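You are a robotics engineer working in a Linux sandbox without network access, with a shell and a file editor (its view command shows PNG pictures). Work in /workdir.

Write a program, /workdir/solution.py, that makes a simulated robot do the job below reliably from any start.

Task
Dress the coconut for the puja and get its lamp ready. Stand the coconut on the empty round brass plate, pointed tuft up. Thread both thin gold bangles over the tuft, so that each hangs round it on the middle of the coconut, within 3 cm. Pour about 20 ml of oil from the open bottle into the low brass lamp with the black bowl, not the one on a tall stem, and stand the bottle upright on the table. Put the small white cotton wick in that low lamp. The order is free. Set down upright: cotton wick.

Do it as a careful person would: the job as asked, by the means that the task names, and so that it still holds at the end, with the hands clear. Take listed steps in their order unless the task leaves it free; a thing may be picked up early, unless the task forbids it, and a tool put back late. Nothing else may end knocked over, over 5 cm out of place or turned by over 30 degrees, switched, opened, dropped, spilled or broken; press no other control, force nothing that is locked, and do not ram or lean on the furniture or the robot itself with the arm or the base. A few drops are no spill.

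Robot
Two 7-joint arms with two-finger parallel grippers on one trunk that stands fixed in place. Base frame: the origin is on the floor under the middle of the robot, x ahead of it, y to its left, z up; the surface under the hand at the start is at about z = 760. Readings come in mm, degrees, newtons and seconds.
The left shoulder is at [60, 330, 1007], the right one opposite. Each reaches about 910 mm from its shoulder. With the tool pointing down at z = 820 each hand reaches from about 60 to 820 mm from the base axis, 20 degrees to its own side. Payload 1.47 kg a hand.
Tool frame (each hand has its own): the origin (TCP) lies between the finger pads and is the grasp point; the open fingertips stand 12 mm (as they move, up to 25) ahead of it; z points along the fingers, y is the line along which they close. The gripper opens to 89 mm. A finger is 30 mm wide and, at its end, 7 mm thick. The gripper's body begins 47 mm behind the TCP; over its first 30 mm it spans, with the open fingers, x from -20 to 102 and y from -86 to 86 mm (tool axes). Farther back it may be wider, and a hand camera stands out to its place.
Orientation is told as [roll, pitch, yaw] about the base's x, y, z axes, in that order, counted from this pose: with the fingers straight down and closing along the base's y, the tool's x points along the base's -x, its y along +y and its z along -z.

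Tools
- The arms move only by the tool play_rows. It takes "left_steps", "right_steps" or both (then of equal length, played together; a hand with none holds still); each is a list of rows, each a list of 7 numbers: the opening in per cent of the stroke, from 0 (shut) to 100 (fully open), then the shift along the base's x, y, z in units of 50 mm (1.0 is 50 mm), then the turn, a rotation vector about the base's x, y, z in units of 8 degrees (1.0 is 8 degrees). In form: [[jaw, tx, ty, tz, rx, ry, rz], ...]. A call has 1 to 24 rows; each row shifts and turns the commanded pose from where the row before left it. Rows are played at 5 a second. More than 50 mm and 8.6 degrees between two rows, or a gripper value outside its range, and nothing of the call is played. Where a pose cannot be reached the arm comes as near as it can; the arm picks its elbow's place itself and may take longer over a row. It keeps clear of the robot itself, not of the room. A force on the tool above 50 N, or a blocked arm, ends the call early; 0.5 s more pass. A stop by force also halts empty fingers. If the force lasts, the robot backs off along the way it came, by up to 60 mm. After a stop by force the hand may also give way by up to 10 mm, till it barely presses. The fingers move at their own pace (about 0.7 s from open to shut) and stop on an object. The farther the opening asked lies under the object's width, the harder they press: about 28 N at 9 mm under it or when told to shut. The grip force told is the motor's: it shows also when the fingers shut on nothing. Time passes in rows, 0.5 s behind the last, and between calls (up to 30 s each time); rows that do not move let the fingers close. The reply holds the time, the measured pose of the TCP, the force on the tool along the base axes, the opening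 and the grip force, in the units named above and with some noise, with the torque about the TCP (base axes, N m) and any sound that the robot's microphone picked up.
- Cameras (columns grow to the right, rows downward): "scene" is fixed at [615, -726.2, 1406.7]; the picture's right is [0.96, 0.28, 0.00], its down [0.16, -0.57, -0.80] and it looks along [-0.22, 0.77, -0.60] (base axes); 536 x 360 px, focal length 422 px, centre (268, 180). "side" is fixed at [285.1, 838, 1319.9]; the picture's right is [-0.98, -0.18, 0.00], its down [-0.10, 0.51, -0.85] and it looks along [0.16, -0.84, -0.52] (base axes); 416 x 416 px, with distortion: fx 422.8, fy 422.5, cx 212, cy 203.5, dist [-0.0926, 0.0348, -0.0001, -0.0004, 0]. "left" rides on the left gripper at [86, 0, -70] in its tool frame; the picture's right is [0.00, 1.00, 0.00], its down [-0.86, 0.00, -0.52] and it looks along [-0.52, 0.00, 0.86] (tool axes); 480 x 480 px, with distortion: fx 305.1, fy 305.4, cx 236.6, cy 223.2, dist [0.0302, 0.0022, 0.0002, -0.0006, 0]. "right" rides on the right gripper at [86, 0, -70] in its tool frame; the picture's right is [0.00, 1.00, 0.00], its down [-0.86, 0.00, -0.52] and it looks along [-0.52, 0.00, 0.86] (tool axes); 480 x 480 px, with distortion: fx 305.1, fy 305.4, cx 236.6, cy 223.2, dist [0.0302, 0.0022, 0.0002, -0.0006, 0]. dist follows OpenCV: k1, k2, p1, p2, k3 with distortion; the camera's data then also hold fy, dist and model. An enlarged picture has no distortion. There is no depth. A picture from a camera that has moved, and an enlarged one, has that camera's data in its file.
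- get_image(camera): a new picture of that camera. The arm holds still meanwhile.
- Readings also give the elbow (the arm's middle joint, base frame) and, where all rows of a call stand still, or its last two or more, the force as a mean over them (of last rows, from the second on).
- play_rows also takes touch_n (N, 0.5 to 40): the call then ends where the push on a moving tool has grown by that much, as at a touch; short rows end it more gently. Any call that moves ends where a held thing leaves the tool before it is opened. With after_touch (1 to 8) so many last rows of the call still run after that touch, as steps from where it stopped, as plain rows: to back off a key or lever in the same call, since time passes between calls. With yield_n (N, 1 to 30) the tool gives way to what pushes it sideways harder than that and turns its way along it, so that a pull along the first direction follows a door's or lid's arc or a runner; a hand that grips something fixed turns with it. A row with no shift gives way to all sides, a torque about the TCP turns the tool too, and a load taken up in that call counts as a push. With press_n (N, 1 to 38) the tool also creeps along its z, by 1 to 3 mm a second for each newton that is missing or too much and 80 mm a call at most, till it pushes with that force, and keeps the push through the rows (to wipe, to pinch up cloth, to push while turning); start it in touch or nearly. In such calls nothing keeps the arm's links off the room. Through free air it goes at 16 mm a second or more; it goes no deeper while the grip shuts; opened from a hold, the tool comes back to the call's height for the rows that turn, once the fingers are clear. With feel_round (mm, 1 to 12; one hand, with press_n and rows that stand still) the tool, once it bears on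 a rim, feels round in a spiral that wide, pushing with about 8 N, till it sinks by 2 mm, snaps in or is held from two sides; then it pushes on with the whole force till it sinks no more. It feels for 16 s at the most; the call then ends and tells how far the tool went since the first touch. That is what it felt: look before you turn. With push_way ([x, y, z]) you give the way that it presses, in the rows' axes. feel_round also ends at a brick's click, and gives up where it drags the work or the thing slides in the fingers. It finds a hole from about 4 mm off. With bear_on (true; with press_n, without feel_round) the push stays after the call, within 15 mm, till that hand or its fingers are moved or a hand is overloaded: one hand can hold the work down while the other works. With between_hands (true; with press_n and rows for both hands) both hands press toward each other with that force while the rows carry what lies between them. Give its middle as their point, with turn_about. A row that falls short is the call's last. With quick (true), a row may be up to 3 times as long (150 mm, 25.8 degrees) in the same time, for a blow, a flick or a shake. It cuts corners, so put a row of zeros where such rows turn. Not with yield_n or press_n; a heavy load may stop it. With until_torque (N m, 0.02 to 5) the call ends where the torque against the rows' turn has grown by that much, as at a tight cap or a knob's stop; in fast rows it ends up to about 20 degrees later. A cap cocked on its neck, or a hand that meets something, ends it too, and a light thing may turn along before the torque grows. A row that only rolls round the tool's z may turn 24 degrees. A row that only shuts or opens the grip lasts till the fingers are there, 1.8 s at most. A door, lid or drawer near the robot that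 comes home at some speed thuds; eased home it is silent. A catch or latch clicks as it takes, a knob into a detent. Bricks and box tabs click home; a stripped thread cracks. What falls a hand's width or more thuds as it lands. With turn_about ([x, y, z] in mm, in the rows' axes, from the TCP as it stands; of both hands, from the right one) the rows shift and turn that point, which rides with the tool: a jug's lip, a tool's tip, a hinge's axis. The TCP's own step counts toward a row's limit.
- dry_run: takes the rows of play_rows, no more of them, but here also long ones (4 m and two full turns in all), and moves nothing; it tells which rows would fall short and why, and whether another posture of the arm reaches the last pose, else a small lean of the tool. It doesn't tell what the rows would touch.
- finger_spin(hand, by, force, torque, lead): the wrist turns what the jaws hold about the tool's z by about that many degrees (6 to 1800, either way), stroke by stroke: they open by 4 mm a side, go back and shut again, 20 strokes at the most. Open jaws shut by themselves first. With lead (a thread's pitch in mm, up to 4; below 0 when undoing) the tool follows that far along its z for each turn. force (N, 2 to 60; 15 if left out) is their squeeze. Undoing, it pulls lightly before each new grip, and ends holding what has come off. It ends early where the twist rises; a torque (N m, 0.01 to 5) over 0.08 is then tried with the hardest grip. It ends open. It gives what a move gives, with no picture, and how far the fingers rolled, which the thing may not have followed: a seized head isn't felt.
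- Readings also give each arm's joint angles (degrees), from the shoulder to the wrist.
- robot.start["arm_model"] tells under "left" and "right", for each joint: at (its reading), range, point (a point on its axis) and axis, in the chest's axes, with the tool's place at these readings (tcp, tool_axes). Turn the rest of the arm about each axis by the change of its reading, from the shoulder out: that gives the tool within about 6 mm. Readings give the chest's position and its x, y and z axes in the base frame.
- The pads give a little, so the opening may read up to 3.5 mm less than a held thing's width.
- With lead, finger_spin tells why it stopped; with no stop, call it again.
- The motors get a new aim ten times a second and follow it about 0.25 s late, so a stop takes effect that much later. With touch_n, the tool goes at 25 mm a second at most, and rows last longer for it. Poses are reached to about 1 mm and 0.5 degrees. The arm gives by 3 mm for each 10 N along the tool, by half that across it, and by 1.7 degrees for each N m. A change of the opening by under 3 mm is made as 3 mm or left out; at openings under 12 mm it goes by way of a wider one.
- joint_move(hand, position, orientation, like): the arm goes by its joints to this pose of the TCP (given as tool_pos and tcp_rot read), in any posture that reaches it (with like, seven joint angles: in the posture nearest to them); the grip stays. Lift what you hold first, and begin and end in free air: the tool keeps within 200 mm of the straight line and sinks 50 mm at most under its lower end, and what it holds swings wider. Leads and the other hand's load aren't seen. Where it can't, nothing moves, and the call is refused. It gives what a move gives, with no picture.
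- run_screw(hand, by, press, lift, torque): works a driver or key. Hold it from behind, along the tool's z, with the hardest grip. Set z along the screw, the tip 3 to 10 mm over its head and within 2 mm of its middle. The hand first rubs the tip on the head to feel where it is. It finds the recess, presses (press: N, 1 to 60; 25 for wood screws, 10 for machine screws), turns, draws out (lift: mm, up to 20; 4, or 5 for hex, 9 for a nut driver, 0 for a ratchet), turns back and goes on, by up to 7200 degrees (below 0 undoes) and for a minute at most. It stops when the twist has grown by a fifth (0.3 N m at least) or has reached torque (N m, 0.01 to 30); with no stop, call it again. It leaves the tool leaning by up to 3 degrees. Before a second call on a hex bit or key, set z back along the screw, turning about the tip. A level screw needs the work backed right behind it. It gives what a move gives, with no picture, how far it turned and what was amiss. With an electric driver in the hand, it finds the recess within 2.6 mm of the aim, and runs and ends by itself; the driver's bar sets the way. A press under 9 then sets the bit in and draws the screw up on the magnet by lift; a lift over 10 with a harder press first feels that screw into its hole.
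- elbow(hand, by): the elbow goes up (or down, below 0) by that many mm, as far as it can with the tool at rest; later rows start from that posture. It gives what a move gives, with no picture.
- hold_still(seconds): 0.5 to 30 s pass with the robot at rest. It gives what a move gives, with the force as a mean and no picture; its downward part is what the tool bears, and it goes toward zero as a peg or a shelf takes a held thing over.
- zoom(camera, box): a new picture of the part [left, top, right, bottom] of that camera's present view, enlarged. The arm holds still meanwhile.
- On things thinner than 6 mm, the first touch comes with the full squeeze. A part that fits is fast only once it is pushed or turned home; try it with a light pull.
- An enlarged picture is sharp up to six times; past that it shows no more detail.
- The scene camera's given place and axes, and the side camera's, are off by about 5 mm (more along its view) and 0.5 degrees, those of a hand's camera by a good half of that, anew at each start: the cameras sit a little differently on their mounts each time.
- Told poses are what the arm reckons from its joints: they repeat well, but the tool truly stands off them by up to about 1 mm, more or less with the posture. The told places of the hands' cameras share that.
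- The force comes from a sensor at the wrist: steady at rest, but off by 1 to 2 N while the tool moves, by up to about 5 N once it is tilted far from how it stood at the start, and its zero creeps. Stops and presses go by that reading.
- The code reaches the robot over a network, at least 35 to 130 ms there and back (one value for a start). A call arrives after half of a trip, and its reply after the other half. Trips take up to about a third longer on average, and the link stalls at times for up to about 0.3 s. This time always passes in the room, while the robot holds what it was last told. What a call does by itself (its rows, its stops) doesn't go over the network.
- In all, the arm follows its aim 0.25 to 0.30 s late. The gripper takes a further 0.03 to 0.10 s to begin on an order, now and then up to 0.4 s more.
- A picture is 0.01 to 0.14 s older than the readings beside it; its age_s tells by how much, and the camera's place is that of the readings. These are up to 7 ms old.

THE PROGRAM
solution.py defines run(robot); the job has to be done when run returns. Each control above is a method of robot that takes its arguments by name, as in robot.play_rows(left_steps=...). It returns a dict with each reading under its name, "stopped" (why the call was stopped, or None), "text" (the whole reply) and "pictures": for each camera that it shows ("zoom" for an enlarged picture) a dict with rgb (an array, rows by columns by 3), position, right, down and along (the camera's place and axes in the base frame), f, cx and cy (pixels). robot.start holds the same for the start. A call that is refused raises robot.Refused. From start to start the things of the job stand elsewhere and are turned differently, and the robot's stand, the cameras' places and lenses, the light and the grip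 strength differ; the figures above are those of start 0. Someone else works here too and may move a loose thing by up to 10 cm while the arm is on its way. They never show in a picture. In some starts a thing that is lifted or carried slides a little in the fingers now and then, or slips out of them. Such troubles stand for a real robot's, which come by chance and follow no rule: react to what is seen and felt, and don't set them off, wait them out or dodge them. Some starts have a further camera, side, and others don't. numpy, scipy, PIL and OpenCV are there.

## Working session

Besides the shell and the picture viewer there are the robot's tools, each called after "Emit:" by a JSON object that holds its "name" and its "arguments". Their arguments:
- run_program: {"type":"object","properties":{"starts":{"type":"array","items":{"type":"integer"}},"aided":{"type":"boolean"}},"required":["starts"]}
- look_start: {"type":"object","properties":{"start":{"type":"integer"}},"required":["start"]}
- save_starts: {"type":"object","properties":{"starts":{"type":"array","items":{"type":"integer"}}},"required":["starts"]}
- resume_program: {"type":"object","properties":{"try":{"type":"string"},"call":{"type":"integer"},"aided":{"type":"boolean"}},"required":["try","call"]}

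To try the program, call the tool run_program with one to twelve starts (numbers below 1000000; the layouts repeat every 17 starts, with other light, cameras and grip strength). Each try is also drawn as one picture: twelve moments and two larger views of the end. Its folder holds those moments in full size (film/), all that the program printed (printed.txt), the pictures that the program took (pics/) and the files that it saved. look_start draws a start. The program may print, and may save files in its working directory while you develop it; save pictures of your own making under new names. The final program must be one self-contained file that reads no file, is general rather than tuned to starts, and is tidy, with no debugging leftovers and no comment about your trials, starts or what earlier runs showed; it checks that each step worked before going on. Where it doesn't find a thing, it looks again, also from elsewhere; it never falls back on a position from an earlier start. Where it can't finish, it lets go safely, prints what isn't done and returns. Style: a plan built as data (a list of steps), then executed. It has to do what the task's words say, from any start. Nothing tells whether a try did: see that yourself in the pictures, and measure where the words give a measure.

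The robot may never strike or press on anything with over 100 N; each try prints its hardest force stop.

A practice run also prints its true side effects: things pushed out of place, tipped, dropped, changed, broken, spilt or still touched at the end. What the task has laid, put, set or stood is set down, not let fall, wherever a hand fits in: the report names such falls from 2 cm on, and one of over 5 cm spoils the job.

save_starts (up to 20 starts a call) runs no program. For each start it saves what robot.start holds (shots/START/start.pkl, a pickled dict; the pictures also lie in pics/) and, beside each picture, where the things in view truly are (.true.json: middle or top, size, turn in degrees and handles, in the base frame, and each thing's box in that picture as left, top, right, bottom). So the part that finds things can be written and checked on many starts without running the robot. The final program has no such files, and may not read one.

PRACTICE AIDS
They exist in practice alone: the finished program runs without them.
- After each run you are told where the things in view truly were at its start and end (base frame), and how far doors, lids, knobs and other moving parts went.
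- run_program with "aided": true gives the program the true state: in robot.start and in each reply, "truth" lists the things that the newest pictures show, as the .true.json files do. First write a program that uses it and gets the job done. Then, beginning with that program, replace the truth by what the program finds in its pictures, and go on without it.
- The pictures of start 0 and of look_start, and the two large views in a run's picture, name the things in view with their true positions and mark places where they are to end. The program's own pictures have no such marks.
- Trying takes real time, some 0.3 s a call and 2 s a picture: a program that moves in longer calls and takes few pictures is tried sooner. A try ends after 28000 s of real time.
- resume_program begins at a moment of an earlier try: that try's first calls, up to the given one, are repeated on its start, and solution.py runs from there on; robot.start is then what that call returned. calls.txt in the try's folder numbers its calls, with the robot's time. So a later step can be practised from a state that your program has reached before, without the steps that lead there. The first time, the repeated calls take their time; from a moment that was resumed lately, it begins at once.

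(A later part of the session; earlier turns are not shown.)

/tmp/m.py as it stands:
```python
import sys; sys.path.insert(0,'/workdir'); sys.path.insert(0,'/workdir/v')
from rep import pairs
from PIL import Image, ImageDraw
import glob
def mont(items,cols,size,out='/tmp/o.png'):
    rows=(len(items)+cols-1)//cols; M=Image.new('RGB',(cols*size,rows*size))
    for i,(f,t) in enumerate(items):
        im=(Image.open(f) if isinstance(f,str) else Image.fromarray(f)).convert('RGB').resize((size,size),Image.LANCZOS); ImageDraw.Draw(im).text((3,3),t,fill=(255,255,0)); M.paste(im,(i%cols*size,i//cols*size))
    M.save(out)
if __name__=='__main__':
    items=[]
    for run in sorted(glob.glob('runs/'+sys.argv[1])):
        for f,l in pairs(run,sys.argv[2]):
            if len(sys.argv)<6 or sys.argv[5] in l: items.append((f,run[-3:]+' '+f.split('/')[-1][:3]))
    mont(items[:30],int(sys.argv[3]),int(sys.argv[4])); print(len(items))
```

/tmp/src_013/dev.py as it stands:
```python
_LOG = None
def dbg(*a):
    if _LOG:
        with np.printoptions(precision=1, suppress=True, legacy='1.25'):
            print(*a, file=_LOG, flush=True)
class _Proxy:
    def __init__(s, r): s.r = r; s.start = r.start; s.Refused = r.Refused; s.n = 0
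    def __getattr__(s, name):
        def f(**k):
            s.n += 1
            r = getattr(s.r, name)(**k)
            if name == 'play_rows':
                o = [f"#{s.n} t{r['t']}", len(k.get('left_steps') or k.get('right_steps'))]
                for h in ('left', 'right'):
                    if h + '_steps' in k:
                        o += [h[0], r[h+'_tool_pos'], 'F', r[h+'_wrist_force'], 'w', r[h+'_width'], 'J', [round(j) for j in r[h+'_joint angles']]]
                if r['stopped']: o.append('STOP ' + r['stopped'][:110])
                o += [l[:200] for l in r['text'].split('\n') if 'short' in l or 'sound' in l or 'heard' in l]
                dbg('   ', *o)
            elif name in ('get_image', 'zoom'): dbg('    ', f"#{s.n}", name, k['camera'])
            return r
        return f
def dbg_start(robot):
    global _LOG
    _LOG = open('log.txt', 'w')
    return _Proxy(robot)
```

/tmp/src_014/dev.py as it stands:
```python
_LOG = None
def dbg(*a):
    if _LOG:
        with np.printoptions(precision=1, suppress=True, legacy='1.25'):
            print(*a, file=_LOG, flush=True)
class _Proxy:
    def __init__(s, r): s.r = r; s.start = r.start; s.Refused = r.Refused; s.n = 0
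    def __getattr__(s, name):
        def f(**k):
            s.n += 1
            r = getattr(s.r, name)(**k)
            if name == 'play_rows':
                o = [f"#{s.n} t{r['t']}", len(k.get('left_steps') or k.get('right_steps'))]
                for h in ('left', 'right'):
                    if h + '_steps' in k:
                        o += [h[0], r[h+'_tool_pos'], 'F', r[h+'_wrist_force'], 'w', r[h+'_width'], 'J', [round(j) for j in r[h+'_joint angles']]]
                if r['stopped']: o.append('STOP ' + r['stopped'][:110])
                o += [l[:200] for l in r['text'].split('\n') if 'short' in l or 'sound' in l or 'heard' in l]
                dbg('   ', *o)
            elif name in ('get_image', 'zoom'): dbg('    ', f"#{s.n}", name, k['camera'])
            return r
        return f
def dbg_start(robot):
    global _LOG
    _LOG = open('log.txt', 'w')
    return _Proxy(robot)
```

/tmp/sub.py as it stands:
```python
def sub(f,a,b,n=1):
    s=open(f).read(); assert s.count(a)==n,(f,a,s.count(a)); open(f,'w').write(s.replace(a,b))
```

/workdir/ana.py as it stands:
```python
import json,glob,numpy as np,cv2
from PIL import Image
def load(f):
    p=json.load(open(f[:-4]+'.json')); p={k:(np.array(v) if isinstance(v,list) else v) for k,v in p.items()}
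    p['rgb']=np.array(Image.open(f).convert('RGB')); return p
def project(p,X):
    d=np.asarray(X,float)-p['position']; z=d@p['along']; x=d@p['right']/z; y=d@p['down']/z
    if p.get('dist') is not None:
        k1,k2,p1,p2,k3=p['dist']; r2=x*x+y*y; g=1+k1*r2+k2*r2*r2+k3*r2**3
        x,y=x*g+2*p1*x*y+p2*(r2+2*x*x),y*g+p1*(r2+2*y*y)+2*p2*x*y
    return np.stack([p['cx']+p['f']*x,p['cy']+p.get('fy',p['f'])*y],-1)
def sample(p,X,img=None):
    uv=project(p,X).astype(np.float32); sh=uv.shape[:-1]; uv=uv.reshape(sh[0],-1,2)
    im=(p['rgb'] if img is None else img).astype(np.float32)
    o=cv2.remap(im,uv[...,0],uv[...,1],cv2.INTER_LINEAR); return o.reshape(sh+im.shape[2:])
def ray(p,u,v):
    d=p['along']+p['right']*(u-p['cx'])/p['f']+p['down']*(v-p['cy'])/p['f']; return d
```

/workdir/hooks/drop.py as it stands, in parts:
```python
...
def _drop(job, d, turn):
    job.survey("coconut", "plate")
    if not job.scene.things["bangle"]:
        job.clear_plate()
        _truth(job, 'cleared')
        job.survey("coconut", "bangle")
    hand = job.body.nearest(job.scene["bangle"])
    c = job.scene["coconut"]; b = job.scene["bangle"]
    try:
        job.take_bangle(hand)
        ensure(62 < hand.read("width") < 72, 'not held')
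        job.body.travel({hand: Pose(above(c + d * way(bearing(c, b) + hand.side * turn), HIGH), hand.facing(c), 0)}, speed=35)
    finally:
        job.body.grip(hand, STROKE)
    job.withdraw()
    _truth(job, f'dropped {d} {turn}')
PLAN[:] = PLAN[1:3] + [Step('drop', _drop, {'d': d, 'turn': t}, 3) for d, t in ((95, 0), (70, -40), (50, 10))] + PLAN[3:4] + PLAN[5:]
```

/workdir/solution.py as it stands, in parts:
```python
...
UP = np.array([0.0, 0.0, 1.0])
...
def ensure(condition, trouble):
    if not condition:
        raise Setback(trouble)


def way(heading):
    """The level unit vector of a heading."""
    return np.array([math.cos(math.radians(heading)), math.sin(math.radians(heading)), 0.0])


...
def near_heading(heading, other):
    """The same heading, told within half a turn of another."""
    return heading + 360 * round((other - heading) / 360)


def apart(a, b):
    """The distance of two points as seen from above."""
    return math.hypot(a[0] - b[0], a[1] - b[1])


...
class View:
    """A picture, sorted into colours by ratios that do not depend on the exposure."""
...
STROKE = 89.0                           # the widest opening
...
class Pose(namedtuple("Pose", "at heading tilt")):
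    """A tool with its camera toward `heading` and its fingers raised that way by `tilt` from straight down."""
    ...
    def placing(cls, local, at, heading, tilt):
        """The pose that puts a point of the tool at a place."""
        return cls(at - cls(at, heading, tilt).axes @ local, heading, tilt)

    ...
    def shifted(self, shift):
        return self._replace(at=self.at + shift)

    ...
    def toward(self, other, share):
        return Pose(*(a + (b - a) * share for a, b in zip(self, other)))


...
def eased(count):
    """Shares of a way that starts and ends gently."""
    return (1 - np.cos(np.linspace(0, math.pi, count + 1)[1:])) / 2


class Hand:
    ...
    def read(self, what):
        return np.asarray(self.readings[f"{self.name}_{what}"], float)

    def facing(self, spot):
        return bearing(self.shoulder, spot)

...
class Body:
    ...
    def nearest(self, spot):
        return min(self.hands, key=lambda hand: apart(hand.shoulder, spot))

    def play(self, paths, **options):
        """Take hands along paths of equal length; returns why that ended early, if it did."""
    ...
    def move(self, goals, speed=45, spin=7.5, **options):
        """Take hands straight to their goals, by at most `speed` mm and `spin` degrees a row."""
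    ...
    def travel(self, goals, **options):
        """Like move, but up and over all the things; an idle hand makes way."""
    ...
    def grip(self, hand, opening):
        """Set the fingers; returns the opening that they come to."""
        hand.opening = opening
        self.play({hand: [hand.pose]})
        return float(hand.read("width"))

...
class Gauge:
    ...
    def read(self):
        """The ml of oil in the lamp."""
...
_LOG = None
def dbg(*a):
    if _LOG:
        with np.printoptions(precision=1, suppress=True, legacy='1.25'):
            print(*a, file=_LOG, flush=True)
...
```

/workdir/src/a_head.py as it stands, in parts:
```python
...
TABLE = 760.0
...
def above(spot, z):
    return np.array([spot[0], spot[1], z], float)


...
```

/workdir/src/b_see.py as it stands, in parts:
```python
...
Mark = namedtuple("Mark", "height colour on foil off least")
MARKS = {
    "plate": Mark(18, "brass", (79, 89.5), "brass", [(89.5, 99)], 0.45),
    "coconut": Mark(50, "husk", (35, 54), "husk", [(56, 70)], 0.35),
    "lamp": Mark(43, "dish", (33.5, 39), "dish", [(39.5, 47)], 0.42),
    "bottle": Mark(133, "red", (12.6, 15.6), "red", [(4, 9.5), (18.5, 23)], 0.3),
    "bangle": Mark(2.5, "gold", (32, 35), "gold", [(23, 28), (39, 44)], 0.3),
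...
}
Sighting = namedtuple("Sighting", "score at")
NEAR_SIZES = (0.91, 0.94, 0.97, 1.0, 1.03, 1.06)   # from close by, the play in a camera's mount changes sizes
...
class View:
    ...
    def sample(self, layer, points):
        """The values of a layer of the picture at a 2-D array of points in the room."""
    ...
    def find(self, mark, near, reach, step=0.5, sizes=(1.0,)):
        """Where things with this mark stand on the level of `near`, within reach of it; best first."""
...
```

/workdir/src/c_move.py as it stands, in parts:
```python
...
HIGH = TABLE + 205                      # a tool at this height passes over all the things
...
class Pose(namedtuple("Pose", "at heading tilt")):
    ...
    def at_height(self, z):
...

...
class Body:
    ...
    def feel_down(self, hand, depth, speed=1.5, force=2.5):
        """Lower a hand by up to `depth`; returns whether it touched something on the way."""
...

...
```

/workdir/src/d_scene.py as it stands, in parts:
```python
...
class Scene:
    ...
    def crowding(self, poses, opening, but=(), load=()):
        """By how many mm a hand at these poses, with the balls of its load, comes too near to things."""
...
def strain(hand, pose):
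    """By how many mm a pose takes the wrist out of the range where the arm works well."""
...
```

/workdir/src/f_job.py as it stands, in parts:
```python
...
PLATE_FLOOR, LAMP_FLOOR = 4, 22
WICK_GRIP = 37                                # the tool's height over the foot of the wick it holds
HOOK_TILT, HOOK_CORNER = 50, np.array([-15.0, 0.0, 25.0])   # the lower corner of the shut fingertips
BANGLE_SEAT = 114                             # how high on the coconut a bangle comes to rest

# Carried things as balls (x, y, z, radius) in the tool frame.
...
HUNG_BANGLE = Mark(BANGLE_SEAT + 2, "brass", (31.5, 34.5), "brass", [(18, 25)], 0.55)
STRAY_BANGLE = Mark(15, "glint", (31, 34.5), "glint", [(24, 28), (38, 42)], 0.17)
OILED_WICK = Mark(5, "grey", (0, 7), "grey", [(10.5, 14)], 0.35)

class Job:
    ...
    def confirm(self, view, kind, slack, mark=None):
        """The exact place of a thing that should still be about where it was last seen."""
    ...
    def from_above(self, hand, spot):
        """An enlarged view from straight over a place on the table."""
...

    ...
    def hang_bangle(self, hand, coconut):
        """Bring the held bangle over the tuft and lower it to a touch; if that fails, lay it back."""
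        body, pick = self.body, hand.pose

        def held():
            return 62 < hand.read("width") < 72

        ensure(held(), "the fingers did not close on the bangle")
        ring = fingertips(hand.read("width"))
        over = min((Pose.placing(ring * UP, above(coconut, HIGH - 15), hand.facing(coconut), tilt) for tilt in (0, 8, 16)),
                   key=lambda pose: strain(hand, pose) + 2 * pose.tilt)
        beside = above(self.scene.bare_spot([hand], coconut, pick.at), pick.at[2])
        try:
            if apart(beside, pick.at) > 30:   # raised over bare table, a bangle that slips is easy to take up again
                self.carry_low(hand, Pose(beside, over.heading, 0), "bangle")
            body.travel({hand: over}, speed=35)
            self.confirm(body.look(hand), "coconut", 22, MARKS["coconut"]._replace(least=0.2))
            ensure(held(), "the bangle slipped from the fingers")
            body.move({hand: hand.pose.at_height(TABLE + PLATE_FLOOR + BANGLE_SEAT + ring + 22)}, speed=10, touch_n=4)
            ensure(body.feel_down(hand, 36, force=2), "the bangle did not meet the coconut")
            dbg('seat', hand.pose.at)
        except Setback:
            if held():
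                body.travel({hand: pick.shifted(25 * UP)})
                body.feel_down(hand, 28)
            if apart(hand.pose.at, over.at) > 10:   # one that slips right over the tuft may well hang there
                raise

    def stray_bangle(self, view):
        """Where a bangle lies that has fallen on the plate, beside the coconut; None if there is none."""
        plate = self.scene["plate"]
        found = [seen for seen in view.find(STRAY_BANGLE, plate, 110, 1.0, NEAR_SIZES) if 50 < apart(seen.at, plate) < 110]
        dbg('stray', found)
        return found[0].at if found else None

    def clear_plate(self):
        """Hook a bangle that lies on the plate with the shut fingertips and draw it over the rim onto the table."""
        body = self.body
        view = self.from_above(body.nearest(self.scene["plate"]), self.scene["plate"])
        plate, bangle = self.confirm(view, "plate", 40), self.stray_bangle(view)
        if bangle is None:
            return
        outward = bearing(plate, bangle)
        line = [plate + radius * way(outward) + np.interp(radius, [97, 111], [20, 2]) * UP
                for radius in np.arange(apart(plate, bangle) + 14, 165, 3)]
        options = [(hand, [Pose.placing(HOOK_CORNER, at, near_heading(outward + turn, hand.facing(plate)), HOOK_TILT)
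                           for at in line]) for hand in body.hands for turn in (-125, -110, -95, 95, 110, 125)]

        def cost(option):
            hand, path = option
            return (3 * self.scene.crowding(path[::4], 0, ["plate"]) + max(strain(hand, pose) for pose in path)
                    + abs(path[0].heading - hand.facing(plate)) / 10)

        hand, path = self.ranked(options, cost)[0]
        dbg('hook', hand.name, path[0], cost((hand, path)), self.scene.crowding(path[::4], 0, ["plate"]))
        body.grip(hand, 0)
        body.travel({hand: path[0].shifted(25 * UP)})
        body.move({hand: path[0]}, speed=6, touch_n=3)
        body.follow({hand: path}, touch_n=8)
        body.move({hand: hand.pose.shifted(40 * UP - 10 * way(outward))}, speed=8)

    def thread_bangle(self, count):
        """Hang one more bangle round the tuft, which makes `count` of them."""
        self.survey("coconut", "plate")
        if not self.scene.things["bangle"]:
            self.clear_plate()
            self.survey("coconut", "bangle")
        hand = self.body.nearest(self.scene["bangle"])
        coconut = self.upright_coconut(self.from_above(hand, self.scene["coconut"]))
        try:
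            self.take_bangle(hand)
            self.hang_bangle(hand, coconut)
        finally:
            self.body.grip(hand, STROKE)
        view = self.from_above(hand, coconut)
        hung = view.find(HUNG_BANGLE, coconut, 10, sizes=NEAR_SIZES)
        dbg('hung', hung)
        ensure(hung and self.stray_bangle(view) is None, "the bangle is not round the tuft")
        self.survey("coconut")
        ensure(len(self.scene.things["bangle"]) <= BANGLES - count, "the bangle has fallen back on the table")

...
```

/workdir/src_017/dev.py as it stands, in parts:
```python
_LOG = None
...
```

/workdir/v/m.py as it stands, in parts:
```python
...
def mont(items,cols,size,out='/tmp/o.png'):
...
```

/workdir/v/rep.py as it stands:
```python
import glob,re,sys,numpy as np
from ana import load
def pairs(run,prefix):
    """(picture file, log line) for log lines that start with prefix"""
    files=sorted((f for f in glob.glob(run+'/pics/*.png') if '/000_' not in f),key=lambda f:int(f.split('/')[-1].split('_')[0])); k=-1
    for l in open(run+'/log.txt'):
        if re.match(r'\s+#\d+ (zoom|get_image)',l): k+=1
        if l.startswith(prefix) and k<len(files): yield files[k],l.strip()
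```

```bash
cd /workdir; f(){ sed -E 's/J \[[^]]*\]//g; s/; the commanded.*//' | cut -c1-200; }; echo 103; tac runs/018_start103/log.txt | sed '/^table/q' | tac | sed '/^hung/q' | f; echo 44; grep -A9 '^hook' runs/018_start44/log.txt | grep -E '^(hook|    #|SETB)' | head -16 | f; for s in 110 62 47; do echo $s; grep -B4 'left the tool' runs/018_start$s/log.txt | grep -E '^(    #|--)' | f; done
```

```text
103
table [637.9 151.2 774.4]
    #280 t438.5 1 l [637.0, 151.3, 777.9] F [0.2, -0.3, 0.2] w 88.8 
    #281 t439.5 1 l [637.0, 151.0, 778.6] F [0.2, -0.7, 1.2] w 78.0 
    #282 t440.4 1 l [636.8, 151.3, 779.4] F [0.2, -0.3, 0.3] w 78.0 
    #283 t442.0 1 l [637.2, 151.0, 781.1] F [1.0, -0.8, 3.2] w 68.4 
carry at 794.9
    #284 t443.5 4 l [636.8, 151.2, 791.6] F [0.3, -0.2, 0.0] w 68.4 
    #285 t444.3 1 l [637.0, 151.3, 794.5] F [0.2, -0.3, 0.0] w 68.4 
    #286 t447.0 10 l [563.9, 199.7, 794.6] F [0.3, -0.4, 0.1] w 68.4 
    #287 t449.4 9 l [564.5, 200.1, 964.5] F [0.1, -0.2, 0.1] w 68.4 
    #288 t451.7 8 l [546.0, 31.3, 968.4] F [0.3, -0.1, 0.1] w 68.4  r [373.5, -350.0, 1141.7] F [0.8, 0.5, -0.4] w 88.8 
     #289 get_image left
confirm coconut [547.  31. 760.] [Sighting(score=0.648796796798706, at=array([543.5,  31.5, 760. ]))]
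    #290 t454.8 8 l [545.7, 31.2, 918.7] F [0.2, -0.2, 0.2] w 68.4 
    #291 t458.8 24 l [545.7, 31.0, 897.2] F [0.3, -0.2, 0.2] w 68.4  STOP stopped in row 16 (left hand): the force on the tool changed by as much as was asked
seat [545.7  31.  897.2]
    #292 t460.1 1 l [545.7, 31.0, 897.2] F [0.4, -0.3, 0.3] w 88.8 
    #293 t461.6 4 l [545.4, 31.4, 964.8] F [0.3, -0.2, 0.3] w 88.8 
    #294 t463.2 5 l [501.3, 60.0, 1008.1] F [0.7, -0.5, 1.3] w 88.8 
     #295 zoom left
hung [Sighting(score=0.8850986957550049, at=array([549. ,  29.5, 760. ]))]
44
hook right Pose(at=array([498.6,  36.1, 807.6]), heading=12.855721950433008, tilt=50) 39.40522106526321 12.48427597414559
    #113 t160.6 1 r [500.3, -45.0, 1008.6] F [0.3, -0.3, -0.1] w 0.0 
    #114 t162.9 8 l [372.9, 416.3, 1142.4] F [0.3, 0.0, -0.4] w 88.7  r [499.4, 35.0, 965.4] F [0.1, 0.0, -0.6] w 0.0 
    #115 t165.3 9 l [372.9, 416.0, 1142.2] F [0.6, 0.0, -0.6] w 88.7  r [499.1, 35.6, 833.2] F [0.3, 0.1, -0.3] w 0.0 
    #116 t167.3 7 r [499.1, 35.3, 807.3] F [0.3, -0.1, -0.6] w 0.0 
    #117 t170.3 24 r [486.1, 55.3, 809.5] F [-0.1, -0.2, -0.4] w 0.0  STOP stopped in row 12 (right hand): the force on the tool changed by as much as was asked
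SETBACK drop stopped in row 12 (right hand): the force on the tool changed by as much as was asked
    #118 t172.7 9 r [485.9, 56.0, 966.4] F [0.3, -0.2, -0.5] w 0.0 
    #119 t176.2 14 l [372.9, 280.3, 1142.4] F [0.5, -0.1, -0.5] w 88.7  r [374.3, -280.6, 1143.7] F [0.3, -0.3, -0.4] w 0.0 
    #120 t177.6 1 r [374.4, -280.4, 1143.6] F [0.2, -0.3, -0.3] w 88.7 
hook right Pose(at=array([494.8,  47.5, 807.6]), heading=25.25643716352927, tilt=50) 0.7260549000221396 0.0
    #125 t183.1 1 r [496.7, -40.1, 1009.0] F [0.2, -0.7, -0.1] w 0.0 
    #126 t185.1 7 l [372.9, 428.0, 1142.2] F [0.1, -0.2, -0.6] w 88.7  r [494.6, 48.0, 965.9] F [-0.1, -0.3, -0.4] w 0.0 
    #127 t187.5 9 l [372.9, 427.5, 1142.4] F [0.2, -0.3, -0.6] w 88.7  r [495.0, 47.6, 833.7] F [0.1, -0.2, 0.0] w 0.0 
    #128 t189.5 7 r [495.0, 47.7, 809.3] F [-0.1, -0.1, -0.1] w 0.0 
    #129 t194.9 24 r [460.8, 107.3, 791.0] F [0.2, -0.4, 0.0] w 0.0 
110
    #225 t328.3 10 r [549.3, -119.7, 964.9] F [-0.1, 0.1, -0.3] w 67.6 
    #226 t330.5 8 l [373.4, 413.9, 1142.3] F [0.0, 0.0, 0.0] w 88.8  r [497.0, 36.2, 969.1] F [-0.2, -0.2, -0.1] w 67.6 
    #228 t333.4 8 r [497.3, 35.8, 918.9] F [-0.1, -1.2, 6.4] w 34.4  STOP stopped in row 8 (right hand): the held thing left the tool
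62
    #80 t125.5 8 r [459.8, -15.1, 965.3] F [-0.1, -0.2, 0.5] w 66.9 
    #81 t127.8 7 l [373.3, 410.7, 1142.7] F [-0.4, 0.3, 0.6] w 88.8  r [592.8, 31.0, 969.7] F [-0.2, -0.3, 0.2] w 66.9 
    #83 t129.7 8 r [592.5, 30.6, 944.9] F [-0.4, -0.4, 0.4] w 27.2  STOP stopped in row 4 (right hand): the held thing left the tool
--
    #100 t151.2 1 l [450.4, 243.1, 775.9] F [-0.4, -0.1, 0.7] w 88.8 
    #101 t152.3 1 l [450.6, 243.1, 776.2] F [-0.3, 0.2, 1.4] w 78.1 
    #102 t153.2 1 l [450.4, 243.0, 777.4] F [-0.3, -0.1, 0.7] w 78.1 
    #103 t154.9 1 l [451.2, 242.1, 779.2] F [-1.5, -0.8, 6.0] w 68.0 
    #104 t156.6 10 l [450.5, 242.3, 863.8] F [-0.5, 0.1, 1.1] w 0.0  STOP stopped in row 5 (left hand): the held thing left the tool
    #105 t158.0 1 l [450.7, 242.6, 863.9] F [-0.4, 0.0, 0.8] w 88.8 
47
    #101 t144.6 1 l [393.0, 114.1, 776.8] F [-0.2, 0.4, 0.0] w 88.8 
    #102 t145.6 1 l [393.2, 114.3, 776.8] F [0.0, 0.4, 0.2] w 78.0 
    #103 t146.4 1 l [393.3, 114.2, 777.9] F [-0.1, 0.4, -0.1] w 78.0 
    #104 t148.2 1 l [394.1, 113.8, 780.0] F [-0.1, -1.8, 2.3] w 68.0 
    #105 t150.2 10 l [393.2, 113.1, 942.2] F [0.0, 0.0, -0.4] w 32.8  STOP stopped in row 8 (left hand): the held thing left the tool
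    #106 t151.8 1 l [393.2, 112.7, 942.6] F [-0.2, 0.2, -0.5] w 88.8 
--
    #118 t170.1 1 l [435.9, 81.7, 776.6] F [0.2, 0.4, 1.0] w 78.0 
    #119 t171.0 1 l [435.8, 81.9, 777.7] F [-0.6, 0.2, 0.0] w 78.0 
    #120 t172.5 1 l [436.4, 81.1, 780.0] F [-0.5, 0.8, 4.1] w 68.0 
    #121 t175.1 10 l [436.0, 82.1, 965.8] F [-0.2, 0.4, -0.3] w 68.0 
    #122 t177.3 10 l [469.7, 53.1, 965.2] F [-0.1, 0.3, 0.0] w 0.0  r [373.4, -328.0, 1142.5] F [0.3, -0.1, 0.3] w 88.8  STOP stopped in row 8 (left hand): the held thing left the tool
    #123 t178.7 1 l [469.7, 53.1, 964.9] F [0.2, -0.1, -0.1] w 88.8 
--
    #136 t198.7 1 l [488.9, 95.6, 778.4] F [-0.2, 0.2, -0.2] w 78.0 
    #137 t200.3 1 l [489.2, 95.3, 780.1] F [-1.5, 0.3, 3.9] w 68.4 
    #138 t202.9 10 l [488.2, 95.6, 965.4] F [-0.4, 0.2, -0.7] w 68.4 
    #139 t208.3 24 l [503.1, 68.9, 965.0] F [-0.3, 0.2, 0.2] w 68.4  r [373.3, -309.3, 1142.1] F [0.2, -0.1, 0.4] w 88.8 
    #140 t209.7 7 l [504.6, 66.3, 965.5] F [0.0, 0.4, -0.3] w 0.0  r [373.3, -311.8, 1142.1] F [0.3, 0.0, 0.2] w 88.8  STOP stopped in row 4 (left hand): the held thing left the tool
    #141 t210.5 1 l [504.7, 66.4, 965.5] F [-0.1, 0.2, 0.1] w 87.6 
```

```bash
cd /workdir; cat > /tmp/g.py <<'E'
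import sys,glob; sys.path[:0]=['/workdir','/workdir/v']
import numpy as np
from rep import pairs
from ana import load
from m import mont
import solution as S
items=[]
for s,idx in ((103,[1,2,4,5]),(110,[1]),(44,[1,2]),(62,[1]),(46,[1,2]),(47,[2]),(48,[1])):
    P=list(pairs(f'runs/018_start{s}','stray'))
    for i in idx:
        p=load(P[i][0]); g=S.View(p).colours['glint']
        items+=[(p['rgb'],f'{s} {i}'),((np.dstack([g]*3)*255).astype(np.uint8),'')]
mont(items,6,300)
E
python3 /tmp/g.py
```

```text
(no output)
```

View /tmp/o.png

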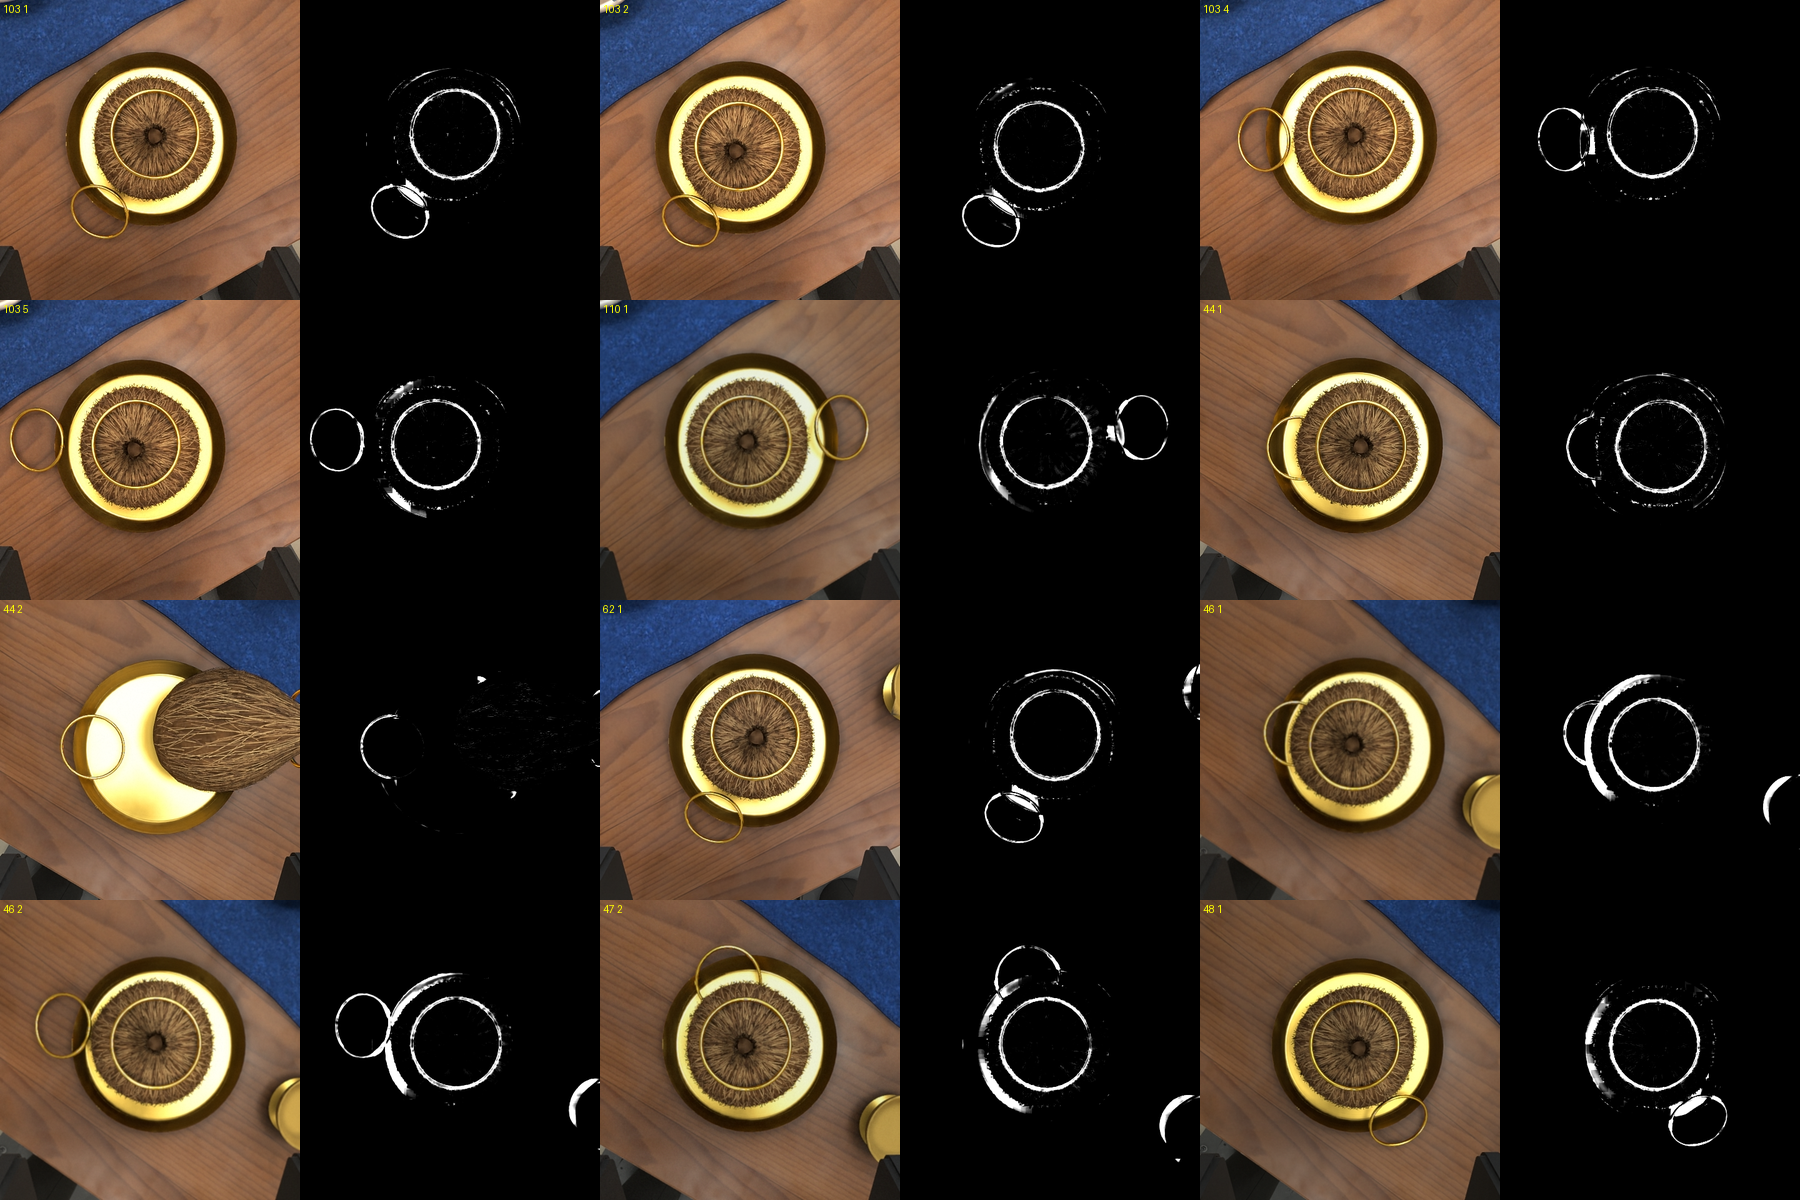

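```bash
cd /workdir; cat > /tmp/e3.py <<'E'
import sys; sys.path.insert(0,'/workdir/v')
from sub import sub
B='src/b_see.py'; F='src/f_job.py'; D='src/d_scene.py'
sub(F,'''STRAY_BANGLE = Mark(15, "glint", (31, 34.5), "glint", [(24, 28), (38, 42)], 0.17)
''','')
sub(F,'''HOOK_TILT, HOOK_CORNER = 50, np.array([-15.0, 0.0, 25.0])   # the lower corner of the shut fingertips
''','''HOOK_CORNER = np.array([15.0, 0.0, 25.0])     # the corner of the shut fingertips on the camera's side
''')
s=open(F).read(); i=s.index('    def stray_bangle'); j=s.index('    def thread_bangle')
s=s[:i]+'''    def clear_plate(self):
        """Draw a bangle that has fallen on the plate's rim outward, toward the table."""
        body = self.body
        view = self.from_above(body.nearest(self.scene["plate"]), self.scene["plate"])
        plate = self.confirm(view, "plate", 40)
        stray = view.leaning_bangle(plate)
        if not stray:
            return
        outward, radius = stray
        hand = min(body.hands, key=lambda hand: abs(near_heading(outward - hand.facing(plate), 0)))
        heading = near_heading(outward, hand.facing(plate))
        if radius < BALANCE:   # partly under the coconut: hook it with the shut fingertips, just over the rim
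            opening, start = 0, Pose.placing(HOOK_CORNER, plate + (radius + 22) * way(outward) + 19.5 * UP, heading, -20)
        else:                  # grip it across its width, just outside the rim
            opening, start = STROKE, Pose(plate + max(radius, 103) * way(outward) + 24 * UP, heading, 0)
        end = start.shifted(42 * way(outward))
        dbg('hook', hand.name, stray, start, self.scene.crowding([start, end], opening, ["plate", "bangle"]))
        body.grip(hand, opening)
        body.travel({hand: start.shifted(25 * UP)})
        body.move({hand: start}, speed=6, touch_n=3)
        body.grip(hand, 0)
        body.play({hand: [start.toward(end, share) for share in eased(14)]}, touch_n=3)
        body.grip(hand, opening)

'''+s[j:]
open(F,'w').write(s)
sub(F,'''        if not self.scene.things["bangle"]:
            self.clear_plate()
''','''        if all(apart(bangle, self.scene["plate"]) < 122 for bangle in self.scene.things["bangle"]):
            self.clear_plate()
''')
sub(F,'''ensure(hung and self.stray_bangle(view) is None, "the''','''ensure(hung and not view.leaning_bangle(self.confirm(view, "plate", 40)), "the''')
open(B,'a').write('''
    def leaning_bangle(self, plate):
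        """Heading and distance, from the plate's middle, of a bangle that leans on its rim; None if none does."""
        radius, turn = np.meshgrid(np.arange(54.0, 125, 2), np.radians(np.arange(-75, 76, 5)), indexing="ij")
        lean = np.interp(radius, [BALANCE - 1, BALANCE + 1, 124], [0.26, -0.44, -0.26])

        def outer_arc(outward, size):
            along = size * np.cos(turn)
            local = np.dstack([radius + along * np.cos(lean), size * np.sin(turn),
                               np.interp(radius, [92, 124], [15, 10]) + along * np.sin(lean)])
            return self.sample(self.colours["glint"], plate + local @ [way(outward), way(outward + 90), UP]).mean(axis=1)

        score = np.array([outer_arc(outward, 32.5) - np.maximum(outer_arc(outward, 26), outer_arc(outward, 39))
                          for outward in range(360)])
        outward, row = np.unravel_index(score.argmax(), score.shape)
        dbg('stray', round(float(score.max()), 2), outward, radius[row, 0])
        return (float(outward), float(radius[row, 0])) if score.max() > 0.4 else None
''')
s=open(B).read().replace('found\n\n\n    def leaning','found\n\n    def leaning'); open(B,'w').write(s+'\n')
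sub(B,'''Sighting = namedtuple''','''BALANCE = 81   # a bangle on the plate's rim leans outward if its middle is farther than this from the plate's
Sighting = namedtuple''')
E
python3 /tmp/e3.py; python3 build.py; cat > /tmp/st.py <<'E'
import sys,glob,re,io; sys.path[:0]=['/workdir','/workdir/v']
import numpy as np,cv2
from rep import pairs
from ana import load
import solution as S
from multiprocessing import Pool
def one(a):
    f,near=a
    v=S.View(load(f)); S._LOG=io.StringIO()
    p=v.find(S.MARKS['plate'],near,44,sizes=S.NEAR_SIZES)
    if not p: return f,'no plate',0
    v.leaning_bangle(p[0].at); o=S._LOG.getvalue().split()
    c=p[0].at+float(o[3])*S.way(float(o[2]))
    return f,' '.join(o)+f' {c[:2].round()} plate {p[0].score:.2f}',float(o[1])
def near(r):
    for l in open(r+'/log.txt'):
        m=l.startswith('confirm plate') and re.search(r'at=array\(\[ *([-\d.]+) *, *([-\d.]+)',l)
        if m: return np.array([float(m[1]),float(m[2]),760])
if __name__=='__main__':
    items=[(x[0],near(r)) for r in sorted(glob.glob('runs/01[4-7]_*')) for x in pairs(r,'hung')]
    R=Pool(8).map(one,items)
    for x in sorted(R,key=lambda x:-x[2])[:5]: print(x)
    print([x for x in R if x[1]=='no plate'], min(float(x[1].split()[-1]) for x in R if x[1]!='no plate'))
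    items=[(x[0],near(r)) for r in sorted(glob.glob('runs/018_*')) for x in list(pairs(r,'stray'))[:7]]
    for x in Pool(8).map(one,items): print(x[0][9:],x[1])
E
python3 /tmp/st.py
```

```text
1161 lines
('runs/017_start110/pics/244_zoom.png', 'stray 0.72 218 68.0 [443. -10.] plate 0.85', 0.72)
('runs/014_start29/pics/373_zoom.png', 'stray 0.21 301 118.0 [ 555. -119.] plate 0.97', 0.21)
('runs/014_start45/pics/380_zoom.png', 'stray 0.21 265 124.0 [582. -92.] plate 0.96', 0.21)
('runs/014_start29/pics/402_zoom.png', 'stray 0.19 299 116.0 [ 556. -121.] plate 0.96', 0.19)
('runs/016_start45/pics/162_zoom.png', 'stray 0.19 265 124.0 [582. -92.] plate 0.96', 0.19)
[('runs/014_start31/pics/259_zoom.png', 'no plate', 0), ('runs/016_start31/pics/227_zoom.png', 'no plate', 0)] 0.82
start103/pics/107_zoom.png stray 0.06 298 54.0 [573. -21.] plate 0.91
start103/pics/139_zoom.png stray 0.76 111 92.0 [514. 118.] plate 0.91
start103/pics/163_zoom.png stray 0.81 111 92.0 [514. 117.] plate 0.92
start103/pics/205_zoom.png stray 0.09 47 124.0 [632. 123.] plate 0.95
start103/pics/235_zoom.png stray 0.64 58 90.0 [594. 108.] plate 0.92
start103/pics/264_zoom.png stray 0.56 52 108.0 [613. 116.] plate 0.92
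start103/pics/338_zoom.png stray 0.05 301 56.0 [576. -16.] plate 0.95
start110/pics/105_zoom.png stray 0.03 131 54.0 [461.  72.] plate 0.87
start110/pics/138_zoom.png stray 0.5 247 96.0 [459. -58.] plate 0.89
start110/pics/161_zoom.png stray 0.43 247 94.0 [460. -57.] plate 0.88
start110/pics/267_zoom.png stray 0.08 116 54.0 [471.  82.] plate 0.94
start44/pics/102_zoom.png stray 0.04 145 54.0 [503.   9.] plate 0.95
start44/pics/134_zoom.png stray 0.8 122 58.0 [516.  28.] plate 0.92
start44/pics/148_zoom.png stray 0.79 121 68.0 [510.  38.] plate 0.67
start44/pics/182_zoom.png stray 0.86 122 96.0 [495.  61.] plate 0.69
start44/pics/205_zoom.png stray 0.81 122 96.0 [495.  61.] plate 0.69
start44/pics/228_zoom.png stray 0.86 122 96.0 [495.  61.] plate 0.69
start44/pics/250_zoom.png stray 0.8 122 96.0 [495.  61.] plate 0.69
start46/pics/104_zoom.png stray 0.27 302 118.0 [ 559. -121.] plate 0.94
start46/pics/136_zoom.png stray 0.73 112 64.0 [472.  39.] plate 0.88
start46/pics/171_zoom.png stray 0.75 114 102.0 [452.  79.] plate 0.92
start46/pics/274_zoom.png stray 0.25 301 122.0 [ 554. -113.] plate 0.86
start47/pics/107_zoom.png stray 0.17 280 122.0 [ 567. -139.] plate 0.96
start47/pics/196_zoom.png stray 0.18 283 124.0 [ 574. -140.] plate 0.96
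start47/pics/235_zoom.png stray 0.77 50 68.0 [590.  34.] plate 0.93
start47/pics/264_zoom.png stray 0.16 33 124.0 [650.  49.] plate 0.96
start47/pics/283_zoom.png stray 0.16 33 124.0 [650.  49.] plate 0.96
start47/pics/303_zoom.png stray 0.16 33 124.0 [650.  49.] plate 0.96
start47/pics/322_zoom.png stray 0.16 33 124.0 [650.  49.] plate 0.96
start48/pics/124_zoom.png stray 0.04 62 54.0 [511.  43.] plate 0.85
start48/pics/155_zoom.png stray 0.65 248 88.0 [452. -90.] plate 0.85
start48/pics/178_zoom.png stray 0.8 248 88.0 [452. -90.] plate 0.84
start48/pics/201_zoom.png stray 0.59 248 88.0 [452. -90.] plate 0.85
start48/pics/223_zoom.png stray 0.68 249 88.0 [453. -90.] plate 0.84
start48/pics/246_zoom.png stray 0.73 248 88.0 [452. -90.] plate 0.85
start48/pics/268_zoom.png stray 0.65 248 88.0 [452. -90.] plate 0.85
start62/pics/107_zoom.png stray 0.16 262 124.0 [574. -90.] plate 0.85
start62/pics/158_zoom.png stray 0.67 123 88.0 [551. 106.] plate 0.94
start62/pics/258_zoom.png stray 0.2 270 124.0 [599. -92.] plate 0.96
```

```bash
cd /workdir; cat > /tmp/e4.py <<'E'
import sys; sys.path.insert(0,'/workdir/v')
from sub import sub
B='src/b_see.py'; F='src/f_job.py'; D='src/d_scene.py'
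sub(B,'score.max() > 0.4 else','score.max() > 0.35 else')
sub(F,'view.leaning_bangle(self.confirm(view, "plate", 40))','view.leaning_bangle(self.scene["plate"])')
sub(F,'''        over = min((Pose.placing(ring * UP, above(coconut, HIGH - 15), hand.facing(coconut), tilt) for tilt in (0, 8, 16)),
                   key=lambda pose: strain(hand, pose) + 2 * pose.tilt)
''','''        over = min((Pose.placing(ring * UP, coconut + (OVER_TUFT + 0.6 * tilt) * UP, hand.facing(coconut), tilt)
                    for tilt in (0, 8, 16)), key=lambda pose: strain(hand, pose) + 2 * pose.tilt)
''')
sub(F,'''            body.travel({hand: over}, speed=35)
''','''            body.move({hand: hand.pose.at_height(over.at[2])}, speed=35)
            body.move({hand: over})
''')
sub(F,'''            body.move({hand: hand.pose.at_height(TABLE + PLATE_FLOOR + BANGLE_SEAT + ring + 22)}, speed=10, touch_n=4)
            ensure(body.feel_down(hand, 36, force=2)''','''            body.move({hand: hand.pose.shifted((BANGLE_SEAT + 20 - OVER_TUFT) * UP)}, speed=20)
            ensure(body.feel_down(hand, 36 + 0.6 * over.tilt, force=2)''')
sub(F,'''BANGLE_SEAT = 114                             # how high on the coconut a bangle comes to rest
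''','''BANGLE_SEAT, OVER_TUFT = 114, 174             # the heights at which a bangle rests, and passes over the tuft
''')
E
python3 /tmp/e4.py; sed -n '/def hang_bangle/,/def clear_plate/p' src/f_job.py; python3 - <<'E'
s=open('/workdir/hooks/drop.py').read()
s=s.replace('''if not job.scene.things["bangle"]:''','''if all(apart(b, job.scene["plate"]) < 122 for b in job.scene.things["bangle"]):''')
s=s.replace("3) for d, t in ((95, 0), (70, -40), (50, 10))]","4) for d, t in ((95, 0), (80, 30), (105, -20))]")
open('/workdir/hooks/drop.py','w').write(s)
E
python3 build.py hooks/drop.py
```

```text
    def hang_bangle(self, hand, coconut):
        """Bring the held bangle over the tuft and lower it to a touch; if that fails, lay it back."""
        body, pick = self.body, hand.pose

        def held():
            return 62 < hand.read("width") < 72

        ensure(held(), "the fingers did not close on the bangle")
        ring = fingertips(hand.read("width"))
        over = min((Pose.placing(ring * UP, coconut + (OVER_TUFT + 0.6 * tilt) * UP, hand.facing(coconut), tilt)
                    for tilt in (0, 8, 16)), key=lambda pose: strain(hand, pose) + 2 * pose.tilt)
        beside = above(self.scene.bare_spot([hand], coconut, pick.at), pick.at[2])
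        try:
            if apart(beside, pick.at) > 30:   # raised over bare table, a bangle that slips is easy to take up again
                self.carry_low(hand, Pose(beside, over.heading, 0), "bangle")
            body.move({hand: hand.pose.at_height(over.at[2])}, speed=35)
            body.move({hand: over})
            self.confirm(body.look(hand), "coconut", 22, MARKS["coconut"]._replace(least=0.2))
            ensure(held(), "the bangle slipped from the fingers")
            body.move({hand: hand.pose.shifted((BANGLE_SEAT + 20 - OVER_TUFT) * UP)}, speed=20)
            ensure(body.feel_down(hand, 36 + 0.6 * over.tilt, force=2), "the bangle did not meet the coconut")
            dbg('seat', hand.pose.at)
        except Setback:
            if held():
                body.travel({hand: pick.shifted(25 * UP)})
                body.feel_down(hand, 28)
            if apart(hand.pose.at, over.at) > 10:   # one that slips right over the tuft may well hang there
                raise

    def clear_plate(self):
1190 lines
```

```bash
cd /workdir && ls && wc -l src/*.py && cat hooks/drop.py && cat build.py
```

```text
__pycache__
ana.py
build.py
hooks
lib.py
pics
runs
shots
solution.py
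src
src_017
start0
v
   54 src/a_head.py
  120 src/b_see.py
  194 src/c_move.py
  129 src/d_scene.py
   26 src/dev.py
   48 src/e_gauge.py
  557 src/f_job.py
   32 src/g_run.py
 1160 total
def _truth(job, tag):
    job.withdraw()
    for cam in ('left', 'right'):
        r = job.body.robot.get_image(camera=cam)
        t = r.get('truth')
        try:
            t = t['things'] if isinstance(t, dict) else t
            dbg('TRUTH', tag, cam, [(x['name'][-6:], x['centre'], x['tilt']) for x in t if any(k in x['name'] for k in ('bangle', 'coconut', 'flower plate'))])
        except Exception as e:
            dbg('TRUTH?', e, str(t)[:600])
def _drop(job, d, turn):
    job.survey("coconut", "plate")
    if all(apart(b, job.scene["plate"]) < 122 for b in job.scene.things["bangle"]):
        job.clear_plate()
        _truth(job, 'cleared')
        job.survey("coconut", "bangle")
    hand = job.body.nearest(job.scene["bangle"])
    c = job.scene["coconut"]; b = job.scene["bangle"]
    try:
        job.take_bangle(hand)
        ensure(62 < hand.read("width") < 72, 'not held')
        job.body.travel({hand: Pose(above(c + d * way(bearing(c, b) + hand.side * turn), HIGH), hand.facing(c), 0)}, speed=35)
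    finally:
        job.body.grip(hand, STROKE)
    job.withdraw()
    _truth(job, f'dropped {d} {turn}')
PLAN[:] = PLAN[1:3] + [Step('drop', _drop, {'d': d, 'turn': t}, 4) for d, t in ((95, 0), (80, 30), (105, -20))] + PLAN[3:4] + PLAN[5:]
import glob,sys,re
src=''.join(open(f).read() for f in sorted(glob.glob('/workdir/src/[a-z]_*.py')))
if sys.argv[1:]==['final']:
    src=''.join(l for l in src.splitlines(True) if not re.match(r'\s*dbg\(',l) and not l.rstrip().endswith('# dbg'))
else:
    src+='\n\n'+open('/workdir/src/dev.py').read()+''.join('\n'+open(f).read() for f in sys.argv[1:])
open('/workdir/solution.py','w').write(src); compile(src,'s','exec'); print(src.count('\n'),'lines')
```

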